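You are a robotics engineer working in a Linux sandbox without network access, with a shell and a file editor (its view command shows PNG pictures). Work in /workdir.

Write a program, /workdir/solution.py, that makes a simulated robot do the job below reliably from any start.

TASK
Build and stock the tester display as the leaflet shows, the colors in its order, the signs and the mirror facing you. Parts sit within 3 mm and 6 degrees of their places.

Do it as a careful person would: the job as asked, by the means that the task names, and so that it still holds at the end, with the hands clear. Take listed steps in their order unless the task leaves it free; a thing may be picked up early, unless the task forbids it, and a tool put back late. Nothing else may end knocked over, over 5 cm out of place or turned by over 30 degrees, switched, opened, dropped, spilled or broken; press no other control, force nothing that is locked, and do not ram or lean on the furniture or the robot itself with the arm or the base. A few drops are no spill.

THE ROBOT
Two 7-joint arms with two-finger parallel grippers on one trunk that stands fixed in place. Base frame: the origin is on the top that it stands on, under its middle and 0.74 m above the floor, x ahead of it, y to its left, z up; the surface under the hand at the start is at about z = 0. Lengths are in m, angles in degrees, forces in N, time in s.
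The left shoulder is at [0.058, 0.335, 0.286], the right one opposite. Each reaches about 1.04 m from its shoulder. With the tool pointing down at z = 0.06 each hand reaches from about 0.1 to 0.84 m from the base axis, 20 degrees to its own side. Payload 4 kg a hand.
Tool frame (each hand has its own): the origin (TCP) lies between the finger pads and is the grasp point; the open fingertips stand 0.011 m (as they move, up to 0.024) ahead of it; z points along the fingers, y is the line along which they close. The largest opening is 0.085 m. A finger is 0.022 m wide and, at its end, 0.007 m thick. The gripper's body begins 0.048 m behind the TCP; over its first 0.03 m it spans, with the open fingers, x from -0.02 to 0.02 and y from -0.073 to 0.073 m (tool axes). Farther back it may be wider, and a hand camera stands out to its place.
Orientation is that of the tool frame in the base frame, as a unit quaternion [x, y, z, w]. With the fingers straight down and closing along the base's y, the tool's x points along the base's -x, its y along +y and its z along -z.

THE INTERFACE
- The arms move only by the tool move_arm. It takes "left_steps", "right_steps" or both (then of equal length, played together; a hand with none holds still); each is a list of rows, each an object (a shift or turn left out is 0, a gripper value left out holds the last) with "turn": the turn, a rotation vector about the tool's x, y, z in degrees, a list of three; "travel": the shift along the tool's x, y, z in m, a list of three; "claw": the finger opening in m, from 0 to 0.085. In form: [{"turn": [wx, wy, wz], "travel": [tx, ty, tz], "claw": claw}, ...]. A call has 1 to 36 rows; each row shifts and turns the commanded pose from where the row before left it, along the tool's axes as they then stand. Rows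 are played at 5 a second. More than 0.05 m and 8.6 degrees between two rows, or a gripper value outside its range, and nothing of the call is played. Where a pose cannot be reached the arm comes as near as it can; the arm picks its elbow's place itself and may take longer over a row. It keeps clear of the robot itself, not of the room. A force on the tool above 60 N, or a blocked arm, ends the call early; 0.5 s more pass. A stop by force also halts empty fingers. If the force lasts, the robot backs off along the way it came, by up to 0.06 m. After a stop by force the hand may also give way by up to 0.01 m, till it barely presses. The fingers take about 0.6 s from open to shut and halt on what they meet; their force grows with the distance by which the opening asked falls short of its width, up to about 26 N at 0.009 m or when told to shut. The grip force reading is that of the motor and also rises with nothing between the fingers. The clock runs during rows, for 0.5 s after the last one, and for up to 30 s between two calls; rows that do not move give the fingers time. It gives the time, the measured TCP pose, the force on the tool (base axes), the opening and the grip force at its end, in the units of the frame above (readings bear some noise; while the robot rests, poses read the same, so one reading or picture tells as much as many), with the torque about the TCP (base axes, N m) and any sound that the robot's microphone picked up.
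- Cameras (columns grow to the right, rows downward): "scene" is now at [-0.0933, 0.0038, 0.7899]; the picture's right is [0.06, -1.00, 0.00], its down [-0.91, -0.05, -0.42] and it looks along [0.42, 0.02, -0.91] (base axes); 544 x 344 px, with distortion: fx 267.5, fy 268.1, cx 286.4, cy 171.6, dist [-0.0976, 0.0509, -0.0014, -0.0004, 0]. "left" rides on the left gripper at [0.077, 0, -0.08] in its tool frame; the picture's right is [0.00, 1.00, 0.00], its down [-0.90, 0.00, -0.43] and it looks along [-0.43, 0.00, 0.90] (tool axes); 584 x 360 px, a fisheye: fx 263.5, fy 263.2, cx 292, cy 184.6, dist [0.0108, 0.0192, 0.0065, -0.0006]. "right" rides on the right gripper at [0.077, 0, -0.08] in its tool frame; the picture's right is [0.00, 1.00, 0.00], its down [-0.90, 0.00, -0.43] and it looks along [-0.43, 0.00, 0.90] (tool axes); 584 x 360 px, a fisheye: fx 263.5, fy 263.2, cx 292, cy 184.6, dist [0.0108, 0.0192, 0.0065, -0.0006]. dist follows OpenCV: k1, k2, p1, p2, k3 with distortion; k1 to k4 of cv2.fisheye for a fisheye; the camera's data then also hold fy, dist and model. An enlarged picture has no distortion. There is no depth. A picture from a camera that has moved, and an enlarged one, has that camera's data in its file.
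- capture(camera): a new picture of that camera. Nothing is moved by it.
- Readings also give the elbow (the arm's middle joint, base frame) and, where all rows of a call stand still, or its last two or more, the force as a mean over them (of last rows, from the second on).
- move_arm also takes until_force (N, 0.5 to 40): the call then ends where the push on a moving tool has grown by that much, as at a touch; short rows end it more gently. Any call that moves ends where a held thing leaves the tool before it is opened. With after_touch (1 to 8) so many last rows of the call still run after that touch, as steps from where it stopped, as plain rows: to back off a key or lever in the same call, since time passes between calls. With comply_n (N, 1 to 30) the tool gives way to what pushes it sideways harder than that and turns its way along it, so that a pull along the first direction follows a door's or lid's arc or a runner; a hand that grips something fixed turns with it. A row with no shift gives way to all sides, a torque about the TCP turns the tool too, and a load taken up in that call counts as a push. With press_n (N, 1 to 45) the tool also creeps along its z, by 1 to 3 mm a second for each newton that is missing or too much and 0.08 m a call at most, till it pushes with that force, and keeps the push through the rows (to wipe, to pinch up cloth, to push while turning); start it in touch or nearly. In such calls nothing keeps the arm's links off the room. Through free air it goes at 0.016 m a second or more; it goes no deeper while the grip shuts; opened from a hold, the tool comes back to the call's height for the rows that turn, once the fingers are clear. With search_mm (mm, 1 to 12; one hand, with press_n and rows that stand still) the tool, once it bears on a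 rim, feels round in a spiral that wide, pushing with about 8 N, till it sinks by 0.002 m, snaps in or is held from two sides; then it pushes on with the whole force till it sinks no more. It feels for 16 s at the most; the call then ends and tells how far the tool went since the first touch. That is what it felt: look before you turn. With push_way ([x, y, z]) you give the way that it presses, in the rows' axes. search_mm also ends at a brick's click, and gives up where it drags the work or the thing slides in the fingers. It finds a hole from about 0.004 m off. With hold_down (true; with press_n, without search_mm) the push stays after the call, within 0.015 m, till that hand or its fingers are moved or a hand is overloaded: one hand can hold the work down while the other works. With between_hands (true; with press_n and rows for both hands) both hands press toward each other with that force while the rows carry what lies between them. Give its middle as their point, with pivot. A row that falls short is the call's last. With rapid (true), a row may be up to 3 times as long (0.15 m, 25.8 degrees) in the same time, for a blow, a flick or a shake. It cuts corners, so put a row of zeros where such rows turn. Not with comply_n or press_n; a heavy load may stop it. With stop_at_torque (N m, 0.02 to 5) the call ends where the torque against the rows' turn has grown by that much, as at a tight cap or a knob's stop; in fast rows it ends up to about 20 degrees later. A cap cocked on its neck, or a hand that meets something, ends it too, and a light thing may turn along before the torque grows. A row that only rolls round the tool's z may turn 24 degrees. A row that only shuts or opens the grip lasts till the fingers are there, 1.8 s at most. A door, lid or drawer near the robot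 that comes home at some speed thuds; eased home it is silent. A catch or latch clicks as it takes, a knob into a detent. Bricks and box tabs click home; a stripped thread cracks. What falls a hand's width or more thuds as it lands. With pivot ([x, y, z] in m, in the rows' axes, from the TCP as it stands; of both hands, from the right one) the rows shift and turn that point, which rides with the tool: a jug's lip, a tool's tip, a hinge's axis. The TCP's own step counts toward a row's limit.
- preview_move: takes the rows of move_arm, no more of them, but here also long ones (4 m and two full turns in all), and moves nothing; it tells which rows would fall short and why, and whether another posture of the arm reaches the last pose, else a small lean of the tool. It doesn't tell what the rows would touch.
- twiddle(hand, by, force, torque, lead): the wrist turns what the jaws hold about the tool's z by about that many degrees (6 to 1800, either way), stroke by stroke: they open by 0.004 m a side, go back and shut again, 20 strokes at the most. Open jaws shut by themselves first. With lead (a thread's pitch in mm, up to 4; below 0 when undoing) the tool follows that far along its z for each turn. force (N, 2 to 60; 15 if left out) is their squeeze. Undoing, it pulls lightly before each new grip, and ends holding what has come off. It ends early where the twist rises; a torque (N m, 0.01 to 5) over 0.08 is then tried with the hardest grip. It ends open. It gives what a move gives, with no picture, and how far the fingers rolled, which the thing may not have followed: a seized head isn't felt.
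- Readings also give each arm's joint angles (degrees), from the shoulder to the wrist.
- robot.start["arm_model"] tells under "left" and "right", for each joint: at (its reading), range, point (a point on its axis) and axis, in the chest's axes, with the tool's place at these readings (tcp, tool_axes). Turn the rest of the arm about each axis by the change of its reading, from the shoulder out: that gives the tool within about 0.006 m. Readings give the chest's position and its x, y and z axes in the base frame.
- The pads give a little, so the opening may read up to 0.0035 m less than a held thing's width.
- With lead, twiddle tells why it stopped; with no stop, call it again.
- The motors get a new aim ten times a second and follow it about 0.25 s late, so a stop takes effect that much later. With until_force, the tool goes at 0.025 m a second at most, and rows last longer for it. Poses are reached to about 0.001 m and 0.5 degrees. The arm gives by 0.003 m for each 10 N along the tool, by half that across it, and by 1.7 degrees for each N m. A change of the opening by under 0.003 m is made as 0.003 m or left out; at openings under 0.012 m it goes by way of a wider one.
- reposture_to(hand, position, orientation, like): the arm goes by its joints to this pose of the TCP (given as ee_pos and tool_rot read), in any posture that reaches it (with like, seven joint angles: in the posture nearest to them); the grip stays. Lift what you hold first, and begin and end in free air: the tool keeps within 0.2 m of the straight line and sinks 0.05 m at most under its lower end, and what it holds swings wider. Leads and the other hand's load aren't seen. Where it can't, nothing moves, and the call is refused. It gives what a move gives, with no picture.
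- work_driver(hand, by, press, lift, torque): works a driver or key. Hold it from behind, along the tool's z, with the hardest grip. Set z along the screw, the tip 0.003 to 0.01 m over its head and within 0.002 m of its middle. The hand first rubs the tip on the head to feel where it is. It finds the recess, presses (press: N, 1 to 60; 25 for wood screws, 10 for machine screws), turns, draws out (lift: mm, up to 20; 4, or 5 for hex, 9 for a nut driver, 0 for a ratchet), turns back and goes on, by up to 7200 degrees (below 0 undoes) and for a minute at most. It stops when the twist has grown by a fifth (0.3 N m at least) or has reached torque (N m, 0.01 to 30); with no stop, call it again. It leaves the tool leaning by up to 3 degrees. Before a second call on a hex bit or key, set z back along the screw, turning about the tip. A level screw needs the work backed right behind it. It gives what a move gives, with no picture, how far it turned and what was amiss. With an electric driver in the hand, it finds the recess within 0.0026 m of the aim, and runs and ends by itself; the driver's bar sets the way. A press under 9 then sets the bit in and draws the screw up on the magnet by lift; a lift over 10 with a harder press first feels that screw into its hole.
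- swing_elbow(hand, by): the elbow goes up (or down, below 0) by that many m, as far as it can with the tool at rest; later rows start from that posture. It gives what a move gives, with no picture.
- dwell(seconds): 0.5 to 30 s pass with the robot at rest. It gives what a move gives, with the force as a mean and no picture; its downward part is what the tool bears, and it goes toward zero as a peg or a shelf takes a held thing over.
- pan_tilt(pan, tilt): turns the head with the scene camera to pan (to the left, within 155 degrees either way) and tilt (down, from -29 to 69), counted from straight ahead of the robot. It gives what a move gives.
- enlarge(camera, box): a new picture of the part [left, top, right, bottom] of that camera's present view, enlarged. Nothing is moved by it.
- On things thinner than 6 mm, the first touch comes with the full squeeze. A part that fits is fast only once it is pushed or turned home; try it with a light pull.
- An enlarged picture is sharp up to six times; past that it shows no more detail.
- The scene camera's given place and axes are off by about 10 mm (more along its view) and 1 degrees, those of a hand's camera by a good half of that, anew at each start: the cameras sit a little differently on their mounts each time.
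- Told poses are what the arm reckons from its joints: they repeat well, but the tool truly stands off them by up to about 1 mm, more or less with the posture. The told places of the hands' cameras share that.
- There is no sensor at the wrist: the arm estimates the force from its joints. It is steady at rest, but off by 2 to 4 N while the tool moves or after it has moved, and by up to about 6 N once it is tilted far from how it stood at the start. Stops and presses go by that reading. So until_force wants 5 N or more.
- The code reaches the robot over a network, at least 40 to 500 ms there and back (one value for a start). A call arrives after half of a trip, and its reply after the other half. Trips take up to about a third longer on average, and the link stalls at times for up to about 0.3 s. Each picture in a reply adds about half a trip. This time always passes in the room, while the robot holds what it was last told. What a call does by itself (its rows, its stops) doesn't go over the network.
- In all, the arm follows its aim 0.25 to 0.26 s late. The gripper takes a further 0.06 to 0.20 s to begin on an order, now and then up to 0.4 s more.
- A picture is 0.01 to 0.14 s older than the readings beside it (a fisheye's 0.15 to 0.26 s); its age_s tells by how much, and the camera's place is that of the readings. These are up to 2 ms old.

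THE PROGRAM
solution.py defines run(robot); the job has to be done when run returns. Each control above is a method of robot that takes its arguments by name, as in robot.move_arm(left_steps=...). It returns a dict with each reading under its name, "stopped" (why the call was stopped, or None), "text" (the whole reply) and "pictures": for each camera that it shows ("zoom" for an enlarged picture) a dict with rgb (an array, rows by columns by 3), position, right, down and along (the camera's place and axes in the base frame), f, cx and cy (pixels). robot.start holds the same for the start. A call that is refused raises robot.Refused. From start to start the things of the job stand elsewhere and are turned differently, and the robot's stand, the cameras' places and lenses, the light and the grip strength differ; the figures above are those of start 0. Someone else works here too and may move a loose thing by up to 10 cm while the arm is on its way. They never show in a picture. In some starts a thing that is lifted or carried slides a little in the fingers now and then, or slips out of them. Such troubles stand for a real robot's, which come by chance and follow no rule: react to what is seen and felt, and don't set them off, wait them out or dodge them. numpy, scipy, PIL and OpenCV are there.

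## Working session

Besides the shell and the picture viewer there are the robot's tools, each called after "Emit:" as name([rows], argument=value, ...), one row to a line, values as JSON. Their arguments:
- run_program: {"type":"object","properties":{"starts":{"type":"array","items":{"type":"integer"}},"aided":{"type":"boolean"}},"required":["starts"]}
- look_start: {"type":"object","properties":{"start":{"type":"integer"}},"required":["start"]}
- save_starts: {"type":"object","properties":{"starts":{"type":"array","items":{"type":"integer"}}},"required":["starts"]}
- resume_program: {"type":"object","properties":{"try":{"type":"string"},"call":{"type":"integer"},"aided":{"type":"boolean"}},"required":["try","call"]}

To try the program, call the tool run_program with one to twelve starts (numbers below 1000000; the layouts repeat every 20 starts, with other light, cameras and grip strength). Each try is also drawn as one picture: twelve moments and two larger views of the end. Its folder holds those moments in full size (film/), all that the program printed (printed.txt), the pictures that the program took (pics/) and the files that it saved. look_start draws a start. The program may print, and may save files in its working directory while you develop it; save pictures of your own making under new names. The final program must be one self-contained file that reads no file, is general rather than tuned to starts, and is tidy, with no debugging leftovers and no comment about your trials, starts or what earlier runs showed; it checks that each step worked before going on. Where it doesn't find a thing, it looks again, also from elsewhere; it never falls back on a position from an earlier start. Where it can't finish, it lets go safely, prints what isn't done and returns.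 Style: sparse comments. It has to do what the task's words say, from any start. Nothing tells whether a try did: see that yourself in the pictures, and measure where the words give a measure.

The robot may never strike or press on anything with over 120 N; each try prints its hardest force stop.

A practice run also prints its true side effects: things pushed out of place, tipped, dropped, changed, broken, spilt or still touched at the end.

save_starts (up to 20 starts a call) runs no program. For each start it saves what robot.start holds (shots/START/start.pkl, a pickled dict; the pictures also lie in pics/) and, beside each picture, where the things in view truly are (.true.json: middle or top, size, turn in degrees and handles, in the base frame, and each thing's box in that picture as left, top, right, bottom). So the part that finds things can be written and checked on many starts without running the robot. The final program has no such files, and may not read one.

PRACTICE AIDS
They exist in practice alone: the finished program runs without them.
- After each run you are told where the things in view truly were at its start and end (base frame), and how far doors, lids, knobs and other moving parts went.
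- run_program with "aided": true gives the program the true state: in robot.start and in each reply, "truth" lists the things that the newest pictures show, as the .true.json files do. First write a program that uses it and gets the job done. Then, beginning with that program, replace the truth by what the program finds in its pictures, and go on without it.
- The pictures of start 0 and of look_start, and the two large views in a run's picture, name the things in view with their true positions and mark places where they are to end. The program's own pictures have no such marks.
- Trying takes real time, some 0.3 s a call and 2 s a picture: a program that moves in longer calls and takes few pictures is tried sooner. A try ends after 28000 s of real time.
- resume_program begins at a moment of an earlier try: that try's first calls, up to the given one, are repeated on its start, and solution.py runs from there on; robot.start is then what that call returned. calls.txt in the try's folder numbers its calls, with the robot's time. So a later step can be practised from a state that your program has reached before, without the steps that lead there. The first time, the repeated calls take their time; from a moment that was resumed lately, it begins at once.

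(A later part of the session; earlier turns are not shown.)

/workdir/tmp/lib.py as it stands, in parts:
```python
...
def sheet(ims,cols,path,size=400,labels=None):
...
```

```bash
cd /workdir && cat src/c_look.py src/d_job.py src/z_dev.py tmp/exp1.py tmp/lg.py tmp/lib.py tmp/t_find.py
```

```text
# ---------------------------------------------------------------- finding things

def spread(*values):
    """Three lengths in mm and three angles in degrees."""
    return np.array(values) * np.r_[[MM] * 3, [DEG] * 3]


def settle(pictures, shapes, pose, sigma, blockers=(), pivot=None, reaches=(12, 6, 3, 2)):
    """Refines a pose. sigma is how far it may be off, in the axes of pivot.
    Gives the pose and the share of its first shape's edges that were met."""
    pivot = frame(pose[:3, 3]) if pivot is None else pivot

    def posed(x):
        return pivot @ nudge(x) @ inv(pivot) @ pose
    terms = [(picture, shape, lambda x, to_camera=inv(picture.pose): to_camera @ posed(x))
             for shape in shapes for picture in pictures]
    x, shares = fit(terms, sigma, reaches, blockers)
    return posed(x), float(np.mean(shares[:len(pictures)]))


def on_colour(picture, rule, marks, taken=()):
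    """A test for sweep: the marks lie on the right colour, and off the things already known."""
    def allowed(pose, offsets):
        good = np.ones(len(offsets), bool)
        if rule is not None:
            at = picture.pixels(carry(pose, marks) + offsets[:, None])
            good = (picture.sample(picture.cue(rule), at, 0) * picture.inside(at)).mean(1) > 0.75
        for shape, place in taken:
            low, high = shape.hull.min(0), shape.hull.max(0)
            local = carry(inv(place), carry(pose, marks.mean(0)) + offsets)
            good &= ~((local > low - 4 * MM) & (local < high + 4 * MM)).all(1)
        return good
    return allowed


def spot(picture, part, around, span, known):
    """Where in the picture the part stands upright, and how well it fits there."""
    shape = part.shape.above(part.sunk)
    marks = part.marks if part.mask else shape.hull.mean(0)[None]
    pose, score = sweep(picture, shape, spun(shift(*around[:2], TRAY_FLOOR), part.headings),
                        patch(span, 2.5 * MM), 2.5 * MM, (), on_colour(picture, part.mask, marks, known))
    if score < 0.25:
        return pose, 0.0, score
    turning = 3 if len(part.headings) > 1 else 0.01
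    return *settle([picture], [shape, *part.extra], pose, spread(4, 4, 1, 0.2, 0.2, turning), known, reaches=(4, 3, 2)), score


def read_leaflet(picture):
    """The hues of the testers and of the pots, each from left to right, from the view from
    above, and that panel's corners in the picture."""
    h, s, v = np.moveaxis(hsv(cv2.GaussianBlur(picture.rgb, (0, 0), 0.7)), -1, 0)
    paper = cv2.dilate(cv2.blur(v, (5, 5)), np.ones((41, 41)))
    ink = np.uint8((s > 0.25) | (v < 0.6 * paper))
    ink = cv2.morphologyEx(ink, cv2.MORPH_CLOSE, np.ones((3, 3)))
    board = np.float32([(80, 130), (-80, 130), (-80, -130), (80, -130)])
    spots = [circle(4, STEP_X, y, 8) for y in TESTER_WELLS]
    spots += [circle(15, -STEP_X, y, 8) for y in POT_WELLS]
    blanks = np.array([(x, y) for x in (-47, -11, 11, 47) for y in (-90, -30, 30, 90)]
                      + [(-STEP_X, y) for y in POT_WELLS])
    for contour in cv2.findContours(ink, cv2.RETR_LIST, cv2.CHAIN_APPROX_SIMPLE)[0]:
        if cv2.contourArea(contour) < 1500:
            continue
        outline = cv2.convexHull(contour)
        quad = np.float32(cv2.approxPolyDP(outline, 0.03 * cv2.arcLength(outline, True), True))[:, 0]
        if len(quad) != 4:
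            continue
        if cv2.contourArea(quad, True) > 0:
            quad = quad[::-1]
        for first in range(4):
            turned = np.roll(quad, -first, 0)
            mapping = cv2.getPerspectiveTransform(board, turned)

            def colours(points, mapping=mapping):
                at = cv2.perspectiveTransform(np.float32(points)[None], mapping)[0]
                return np.stack([picture.sample(picture.rgb[..., k], at) for k in range(3)], -1)
            dots = hsv(np.array([np.median(colours(points), 0) for points in spots])[None])[0]
            white = hsv(colours(blanks)[None])[0, :, 1] < 0.2
            if dots[:, 1].min() > 0.35 and white.mean() > 0.85:
                return dots[:, 0].tolist(), turned
    return None


# ---------------------------------------------------------------- the job

def viewpoint(hand, target, distance, yaw, tip):
    """A hand's pose from which target lies ahead of the fingers in its picture."""
    pose = turn(Z, yaw) @ turn(Y, tip + 180)
    sight = pose[:3, :3] @ np.array([-np.sin(14 * DEG), 0, np.cos(14 * DEG)])
    return frame(target - distance * sight - carry(pose, hand.mount[:3, 3])) @ pose


def spread(*values):
    return np.array(values) * np.r_[[MM] * 3, [DEG] * 3]


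class Job:
    def __init__(self, robot):
        self.link = Link(robot)
        self.scene = Camera(self.link, 'scene')
        self.hands = {name: Hand(self.link, name) for name in ('left', 'right')}
        self.parts = kit()
        self.plinth = None

    def park(self, hand):
        pose = hand.pose
        rest = shift(0.3, 0.56 * hand.side, 0.36) @ turn(Y, 180)
        hand.go(shift(z=max(0, 0.32 - pose[2, 3])) @ pose, rest)

    def find_plinth(self):
        picture = self.scene.capture()
        wood = picture.cue(coloured(WOOD_HUE, 12, 0.22, 0.65))
        marks = np.array([(x, y, 22) for x in (-50, 0, 40) for y in (-80, 0, 80)]) * MM

        def on_wood(pose, offsets):
            return picture.sample(wood, picture.pixels(carry(pose, marks) + offsets[:, None])).mean(1) > 0.8
        pose, score = sweep(picture, PLINTH, shift(0.35), patch(0.35, 6 * MM), 6 * MM,
                            range(-45, 46, 3), allowed=on_wood)
        print('plinth', score, offset_of(pose))
        self.plinth = pose

    def calibrate(self, hand):
        pictures, seen = [], []
        guess = self.plinth
        for yaw, tip in ((0, 15), (0, -15), (80, -15), (40, 15)):
            pose = viewpoint(hand, guess[:3, 3], 0.36, yaw * hand.side, tip)
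            hand.go(pose)
            rough = not pictures
            picture = hand.look(carry(guess, PLINTH.hull), 0.04 if rough else 0.012)
            pose, score = sweep(picture, SLOTS, guess, patch(0.05 if rough else 0.025, 2 * MM), 2 * MM, np.arange(-6, 6.1, 1))
            start = inv(picture.pose) @ pose
            x, (share,) = fit([(picture, SLOTS, lambda x: start @ nudge(x))], spread(10, 10, 10, 2, 2, 2), (12, 8, 5, 3, 2))
            print(hand.name, 'view', score, share)
            pictures.append(picture)
            seen.append(start @ nudge(x))
            guess = pose
        sigma = np.r_[spread(8, 8, 8, 1, 1, 1), spread(30, 30, 1, 0.05, 0.05, 5)]

        def posed(picture, x):
            return inv(picture.told @ nudge(x[:6])) @ guess @ nudge(x[6:])

        def misses(x):
            return np.concatenate([(carry(posed(p, x), PLINTH.hull) - carry(s, PLINTH.hull)).ravel() / MM
                                   for p, s in zip(pictures, seen)] + [x / sigma])
        first = least_squares(misses, np.zeros(12), x_scale=sigma).x
        wobble = spread(0.25, 0.25, 0.25, 0.03, 0.03, 0.03)
        terms = [(p, SLOTS, lambda x, p=p, i=i: nudge(x[12 + 6 * i:18 + 6 * i]) @ posed(p, first + x[:12]))
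                 for i, p in enumerate(pictures)]
        x, shares = fit(terms, np.r_[sigma * np.r_[np.ones(8), 0.3, np.ones(3)], np.tile(wobble, len(pictures))], (6, 3, 2))
        x = first + x[:12]
        hand.correction = nudge(x[:6])
        self.plinth = level(guess @ nudge(x[6:]))
        print(hand.name, shares, x[:6] / spread(1, 1, 1, 1, 1, 1), offset_of(guess @ nudge(x[6:])) / spread(1, 1, 1, 1, 1, 1))


import pickle as _pickle
np.set_printoptions(precision=2, suppress=True, linewidth=200)
class _Spy:
    def __init__(s, robot):
        s._r, s.start, s.Refused, s.log = robot, robot.start, robot.Refused, [('start', {}, robot.start)]
    def __getattr__(s, name):
        def f(**k):
            r = getattr(s._r, name)(**k)
            s.log.append((name, k, r))
            if r.get('stopped'): print('   [%d] stopped:' % (len(s.log) - 1), r['stopped'])
            return r
        return f
_run = run
def run(robot):
    spy = _Spy(robot)
    try:
        _run(spy)
    finally:
        _pickle.dump(spy.log, open('log.pkl', 'wb'))
def run(robot):
    j=Job(robot); L,R=j.hands['left'],j.hands['right']
    j.park(L); j.park(R)
    j.find_plinth()
    j.calibrate(L)
    P=j.plinth
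    L.go(viewpoint(L,P[:3,3]+[0.03,.27,0],.45,0,10)); L.look(carry(P@shift(.03,.27),corners((-.2,-.2,0),(.2,.2,0))),0); L.capture()
    j.park(L)
    j.calibrate(R)
    R.go(viewpoint(R,P[:3,3]+[0.0,-.29,0],.45,0,0)); R.look(carry(P@shift(.0,-.29),corners((-.2,-.2,0),(.2,.2,0))),0); R.capture()
    R.go(viewpoint(R,np.array([.1,-.1,0]),.45,0,25)); R.capture()
    j.park(R)
    j.scene.look(carry(P,PLINTH.hull),.03)
    j.scene.look(carry(P@shift(.25,.22),corners((-.1,-.25,0),(.1,.25,.15))),0)
    j.scene.look(carry(P@shift(-.08,-.25),corners((-.2,-.25,0),(.2,.25,0.05))),0)
    j.scene.look(carry(P@shift(0,.28),corners((-.2,-.2,0),(.2,.2,0.05))),0)
    j.scene.capture()
import sys,pickle,numpy as np
log=pickle.load(open(f'runs/{sys.argv[1]}/log.pkl','rb'))
a,b=(int(sys.argv[2]),int(sys.argv[3])) if len(sys.argv)>3 else (0,10**6)
for i,(n,k,r) in enumerate(log):
    if not a<=i<=b: continue
    h='left' if 'left_steps' in k or k.get('hand')=='left' else 'right'
    if h+'_ee_pos' in r: print(i,n[:4],h[0],len(k.get(h+'_steps',[])),{x:y for x,y in k.items() if 'steps' not in x} or '',r['time'],r[h+'_ee_pos'],r[h+'_tool_rot'],'F',r[h+'_contact_force'],'w',r[h+'_grip_width'],r[h+'_gripper_force'],[round(x) for x in r[h+'_joint angles']] if len(sys.argv)>4 else '',r['stopped'] or '', [l for l in r['text'].split('\n') if not l.startswith(('left_','right_','time','chest','head','left joints','right joints'))] or '')
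    else: print(i,n,{x:y for x,y in k.items() if 'steps' not in x},r['text'][:200] if n=='preview_move' else '')
import numpy as np, cv2, pickle
def project(p,X):
    X=np.asarray(X,float); sh=X.shape[:-1]
    d=X.reshape(-1,3)-p['position']
    x,y,z=d@p['right'],d@p['down'],d@p['along']
    a,b=x/z,y/z
    m=p.get('model')
    if m=='fisheye':
        r=np.hypot(x,y)+1e-12; th=np.arctan2(r,z); k=p['dist']
        td=th*(1+k[0]*th**2+k[1]*th**4+k[2]*th**6+k[3]*th**8)
        a,b=x/r*td,y/r*td
    elif m=='radial':
        k1,k2,p1,p2,k3=p['dist']; r2=a*a+b*b; g=1+k1*r2+k2*r2**2+k3*r2**3
        a,b=a*g+2*p1*a*b+p2*(r2+2*a*a), b*g+p1*(r2+2*b*b)+2*p2*a*b
    return np.stack([p['f']*a+p['cx'],p.get('fy',p['f'])*b+p['cy']],-1).reshape(*sh,2)
def ortho(p,o,u,v,w,h,res):
    i,j=np.meshgrid(np.arange(w),np.arange(h))
    X=np.asarray(o)+i[...,None]*res*np.asarray(u)+j[...,None]*res*np.asarray(v)
    uv=project(p,X).astype(np.float32)
    return cv2.remap(p['rgb'],uv[...,0],uv[...,1],cv2.INTER_CUBIC)
def sheet(ims,cols,path,size=400,labels=None):
    out=[]
    for k,im in enumerate(ims):
        s=size/max(im.shape[:2]); im=cv2.resize(np.ascontiguousarray(im),None,fx=s,fy=s,interpolation=cv2.INTER_AREA)
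        c=np.zeros((size,size,3),np.uint8); c[:min(size,im.shape[0]),:min(size,im.shape[1])]=im[:size,:size]
        if labels: cv2.putText(c,str(labels[k]),(4,16),0,.55,(255,255,0),2)
        out.append(c)
    while len(out)%cols: out.append(np.zeros_like(out[0]))
    cv2.imwrite(path,np.vstack([np.hstack(out[i:i+cols]) for i in range(0,len(out),cols)])[:,:,::-1])
import sys,pickle,time; sys.path.insert(0,'tmp')
exec(''.join(open(f'src/{n}.py').read() for n in ('a_geom','b_parts','c_look')))
np.set_printoptions(precision=2,suppress=True,linewidth=170)
log=pickle.load(open('runs/008_start2/log.pkl','rb'))
sc=spread(1,1,1,1,1,1)
bal={c:white_balance(p['rgb']) for c,p in log[0][2]['pictures'].items()}; print(bal)
cor={'left':nudge(spread(-2.81,-3.59,1.95,-0.44,0.27,0.71)),'right':nudge(spread(3.29,0.53,-1.39,0.35,-0.28,0.23)),'scene':np.eye(4)}
def pic(i):
    c=log[i][1]['camera']; return Picture(list(log[i][2]['pictures'].values())[0],cor[c],bal[c])
P=shift(.338,.01)
p=pic(32); pose,s=sweep(p,SLOTS,spun(P,range(-4,5)),patch(.03,.002),.002)
seen,sh=settle([p],[SLOTS],pose,spread(10,10,10,1,1,1)); print(s,sh)
cor['scene']=inv(p.told)@P@inv(seen)@p.pose; print(offset_of(cor['scene'])/sc)
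for i in (33,35,36,14,15):
    print(i,read_leaflet(pic(i)))
hues,_=read_leaflet(pic(33))
parts=kit()
for q,h in zip(sorted([q for q in parts if isinstance(q,Tester)],key=lambda q:q.name)+[q for q in parts if isinstance(q,Pot)],hues): q.paint(h)
for i,around in ((14,(.36,.28)),(35,(.36,.28)),(27,(.33,-.28)),(34,(.26,-.24))):
    known=[]
    for q in parts:
        t=time.time(); pose,share,score=spot(pic(i),q,around,.22,known)
        if share>.6: known.append((q.shape,pose))
        if score>.25: print(i,q.name,round(score,2),round(share,2),offset_of(pose)/sc,round(time.time()-t,1))
```

View /workdir/start0/pics/000_scene.png

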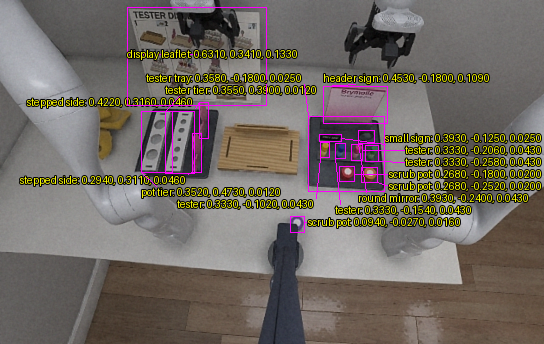

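```bash
cd /workdir && ls runs/008_start2 runs/008_start2/pics runs/008_start2/film shots/0 shots/0/pics && cat shots/0/pics/*scene*.true.json | head -c 5000; python tmp/lg.py 008_start2 0 40 j | cut -c1-260
```

```text
runs/008_start2:
calls.txt
film
film.png
log.pkl
pics
printed.txt
solution.py

runs/008_start2/film:
00_0s.png
01_6s.png
02_9s.png
03_14s.png
04_20s.png
05_26s.png
06_33s.png
07_40s.png
08_46s.png
09_53s.png
10_54s.png
11_54s.png

runs/008_start2/pics:
000_left.json
000_left.png
000_right.json
000_right.png
000_scene.json
000_scene.png
004_scene.json
004_scene.png
008_zoom.json
008_zoom.png
010_zoom.json
010_zoom.png
013_zoom.json
013_zoom.png
015_zoom.json
015_zoom.png
018_zoom.json
018_zoom.png
019_left.json
019_left.png
024_zoom.json
024_zoom.png
026_zoom.json
026_zoom.png
029_zoom.json
029_zoom.png
031_zoom.json
031_zoom.png
034_zoom.json
034_zoom.png
035_right.json
035_right.png
037_right.json
037_right.png
040_zoom.json
040_zoom.png
041_zoom.json
041_zoom.png
042_zoom.json
042_zoom.png
043_zoom.json
043_zoom.png
044_scene.json
044_scene.png

shots/0:
pics
start.pkl

shots/0/pics:
000_left.json
000_left.png
000_left.true.json
000_right.json
000_right.png
000_right.true.json
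000_scene.json
000_scene.png
000_scene.true.json
{"time_s": 0.0, "things": [{"name": "stepped side", "centre": [0.294, 0.311, 0.046], "size": [0.006, 0.112, 0.084], "yaw": -88.0, "tilt": 0, "foot_top_z": [0.004, 0.088], "box": [192, 133, 201, 172]}, {"name": "stepped side", "centre": [0.422, 0.316, 0.046], "size": [0.006, 0.112, 0.084], "yaw": -88.0, "tilt": 0, "foot_top_z": [0.004, 0.088], "box": [199, 102, 208, 138]}, {"name": "pot tier", "centre": [0.352, 0.473, 0.012], "size": [0.236, 0.052, 0.016], "yaw": 2.0, "tilt": 0, "foot_top_z": [0.004, 0.02], "box": [141, 111, 172, 172]}, {"name": "tester tier", "centre": [0.355, 0.39, 0.012], "size": [0.236, 0.052, 0.016], "yaw": 2.0, "tilt": 0, "foot_top_z": [0.004, 0.02], "box": [165, 111, 194, 173]}, {"name": "header sign", "centre": [0.453, -0.18, 0.109], "size": [0.16, 0.004, 0.21], "yaw": -90.0, "tilt": 0, "foot_top_z": [0.004, 0.214], "box": [323, 86, 387, 123]}, {"name": "small sign", "centre": [0.393, -0.125, 0.025], "size": [0.07, 0.004, 0.042], "yaw": -90.0, "tilt": 0, "foot_top_z": [0.004, 0.046], "box": [319, 134, 341, 141]}, {"name": "round mirror", "centre": [0.393, -0.24, 0.043], "size": [0.048, 0.01, 0.078], "yaw": -90.0, "tilt": 0, "foot_top_z": [0.004, 0.082], "box": [358, 130, 374, 143]}, {"name": "tester", "centre": [0.333, -0.206, 0.043], "size": [0.02, 0.02, 0.078], "yaw": -90.0, "tilt": 0, "foot_top_z": [0.004, 0.082], "box": [351, 144, 362, 160]}, {"name": "tester", "centre": [0.333, -0.102, 0.043], "size": [0.02, 0.02, 0.078], "yaw": -90.0, "tilt": 0, "foot_top_z": [0.004, 0.082], "box": [320, 142, 329, 157]}, {"name": "tester", "centre": [0.333, -0.258, 0.043], "size": [0.02, 0.02, 0.078], "yaw": -90.0, "tilt": 0, "foot_top_z": [0.004, 0.082], "box": [365, 145, 378, 161]}, {"name": "tester", "centre":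 [0.333, -0.154, 0.043], "size": [0.02, 0.02, 0.078], "yaw": -90.0, "tilt": 0, "foot_top_z": [0.004, 0.082], "box": [335, 143, 345, 158]}, {"name": "scrub pot", "centre": [0.268, -0.18, 0.02], "size": [0.04, 0.04, 0.032], "yaw": -90.0, "tilt": 0, "foot_top_z": [0.004, 0.036], "box": [339, 166, 354, 181]}, {"name": "scrub pot", "centre": [0.268, -0.252, 0.02], "size": [0.04, 0.04, 0.032], "yaw": -90.0, "tilt": 0, "foot_top_z": [0.004, 0.036], "box": [361, 167, 377, 182]}, {"name": "scrub pot", "centre": [0.094, -0.027, 0.016], "size": [0.04, 0.04, 0.032], "yaw": 84.0, "tilt": 0, "foot_top_z": [0.0, 0.032], "box": [290, 216, 304, 232]}, {"name": "display leaflet", "centre": [0.631, 0.341, 0.133], "size": [0.42, 0.193, 0.265], "yaw": -89.0, "tilt": 0, "foot_top_z": [0.0, 0.265], "box": [127, 7, 266, 105]}, {"name": "tester tray", "centre": [0.358, -0.18, 0.025], "size": [0.25, 0.27, 0.049], "yaw": -90.0, "tilt": 0, "foot_top_z": [0.0, 0.049], "box": [308, 116, 384, 191]}]}0 star r 0  0.0 [0.4497, -0.305, 0.2901] [0.0, 1.0, -0.001, 0.0] F [0.0, 0.0, 0.0] w 0.085 0.1 [-47, 39, -89, 94, 40, 86, 135]  
1 move l 16  6.1 [0.2997, 0.5606, 0.3592] [-0.002, 1.0, 0.0, 0.001] F [1.5, -0.3, -1.1] w 0.085 0.0 [-101, 42, -110, 93, 40, 101, 174]  
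2 move r 10  8.7 [0.2989, -0.5599, 0.3602] [0.0, 1.0, -0.001, 0.0] F [-1.4, 0.9, 0.2] w 0.085 0.0 [-97, 48, -116, 93, 44, 108, 166]  
3 capture {'camera': 'scene'} 
4 move l 15  13.2 [0.3936, 0.003, 0.2625] [0.001, 0.991, 0.001, -0.133] F [0.8, -0.2, -1.4] w 0.085 0.0 [9, 45, -62, 71, 25, 91, 114]  
5 move l 3  14.4 [0.3959, 0.0046, 0.2626] [0.002, 0.992, 0.001, -0.129] F [0.5, -0.3, -0.4] w 0.085 0.0 [9, 45, -62, 71, 25, 91, 115]  
6 enlarge {'camera': 'left', 'box': [167, 46, 415, 226]} 
7 move l 6  16.8 [0.2595, 0.0084, 0.2574] [0.0, 0.991, -0.002, 0.131] F [0.5, -0.5, 0.3] w 0.085 0.1 [20, 18, -62, 108, 34, 66, 84]  
8 enlarge {'camera': 'left', 'box': [176, 70, 411, 203]} 
9 move l 13  20.5 [0.325, -0.0692, 0.2568] [-0.638, 0.759, 0.084, 0.099] F [-0.2, 0.9, 0.1] w 0.085 0.1 [44, 38, -35, 70, 27, 92, 22]  
10 enlarge {'camera': 'left', 'box': [192, 17, 363, 221]} 
11 move l 9  23.4 [0.3841, 0.0463, 0.2629] [-0.339, 0.932, -0.045, -0.122] F [0.9, 0.0, -0.9] w 0.085 0.0 [-5, 34, -59, 88, 14, 74, 87]  
12 enlarge {'camera': 'left', 'box': [175, 19, 409, 244]} 
13 move l 8  26.3 [0.3991, 0.279, 0.3552] [-0.002, 0.996, -0.001, -0.087] F [2.0, -0.6, -1.6] w 0.085 0.0 [-41, 29, -79, 84, 22, 98, 144]  
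14 enlarge {'camera': 'left', 'box': [178, 25, 405, 237]} 
15 capture {'camera': 'left'} 
16 move l 10  29.5 [0.3008, 0.5606, 0.3608] [0.004, 1.0, 0.001, 0.0] F [1.7, -0.9, -0.7] w 0.085 0.0 [-101, 41, -110, 92, 39, 101, 175]  
17 move r 15  33.2 [0.3993, 0.0081, 0.2646] [0.001, 0.992, 0.003, -0.129] F [0.0, -0.2, 1.2] w 0.085 0.0 [10, 48, -65, 69, 28, 93, 112]  
18 move r 3  34.4 [0.3979, 0.0081, 0.2619] [0.002, 0.992, -0.001, -0.13] F [0.7, -0.6, 0.9] w 0.085 0.0 [10, 48, -65, 69, 28, 93, 112]  
19 enlarge {'camera': 'right', 'box': [168, 47, 417, 226]} 
20 move r 6  36.8 [0.2617, 0.0054, 0.2578] [-0.004, 0.992, 0.002, 0.128] F [1.1, -0.5, 2.3] w 0.085 0.0 [20, 22, -66, 105, 38, 68, 81]  
21 enlarge {'camera': 'right', 'box': [175, 70, 410, 204]} 
22 move r 13  40.4 [0.3272, 0.0848, 0.2566] [0.638, 0.758, -0.085, 0.1] F [-0.8, 1.2, 0.1] w 0.085 0.1 [45, 41, -37, 66, 29, 94, 21]  
23 enlarge {'camera': 'right', 'box': [221, 15, 393, 220]} 
24 move r 9  43.2 [0.3823, -0.0322, 0.2632] [0.34, 0.931, 0.045, -0.122] F [0.0, -0.5, 1.1] w 0.085 0.1 [-4, 36, -62, 87, 17, 74, 82]  
25 enlarge {'camera': 'right', 'box': [175, 18, 409, 245]} 
26 move r 9  46.3 [0.3068, -0.2819, 0.3567] [-0.001, 1.0, -0.001, -0.001] F [0.4, -0.3, -0.2] w 0.085 0.0 [-73, 28, -118, 104, 24, 91, 132]  
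27 enlarge {'camera': 'right', 'box': [172, 23, 412, 229]} 
28 capture {'camera': 'right'} 
29 move r 7  49.0 [0.2224, -0.0993, 0.3367] [0.0, 0.977, 0.0, -0.214] F [0.3, -0.1, 0.1] w 0.085 0.0 [-15, 26, -78, 94, 4, 91, 115]  
30 capture {'camera': 'right'} 
31 move r 14  52.7 [0.2996, -0.5608, 0.3589] [0.001, 1.0, 0.003, -0.001] F [0.6, -0.1, 0.0] w 0.085 0.1 [-92, 54, -122, 92, 48, 113, 160]  
32 enlarge {'camera': 'scene', 'box': [218, 134, 323, 207]} 
33 enlarge {'camera': 'scene', 'box': [111, 59, 276, 144]} 
34 enlarge {'camera': 'scene', 'box': [267, 123, 456, 260]} 
35 enlarge {'camera': 'scene', 'box': [101, 115, 247, 244]} 
36 capture {'camera': 'scene'} 
```

```bash
cd /workdir && cat > tmp/sh.py <<'E'
import sys,pickle,numpy as np; sys.path.insert(0,'tmp')
from lib import sheet
log=pickle.load(open(f'runs/{sys.argv[1]}/log.pkl','rb'))
ids=[int(a) for a in sys.argv[2].split(',')]
size=int(sys.argv[3]) if len(sys.argv)>3 else 500
ims=[list(log[i][2]['pictures'].values())[0]['rgb'] for i in ids]
sheet(ims,min(len(ims),3),'tmp/a.png',size,ids)
E
python tmp/sh.py 008_start2 6,14,27,33,34,35 580
```

```text
(no output)
```

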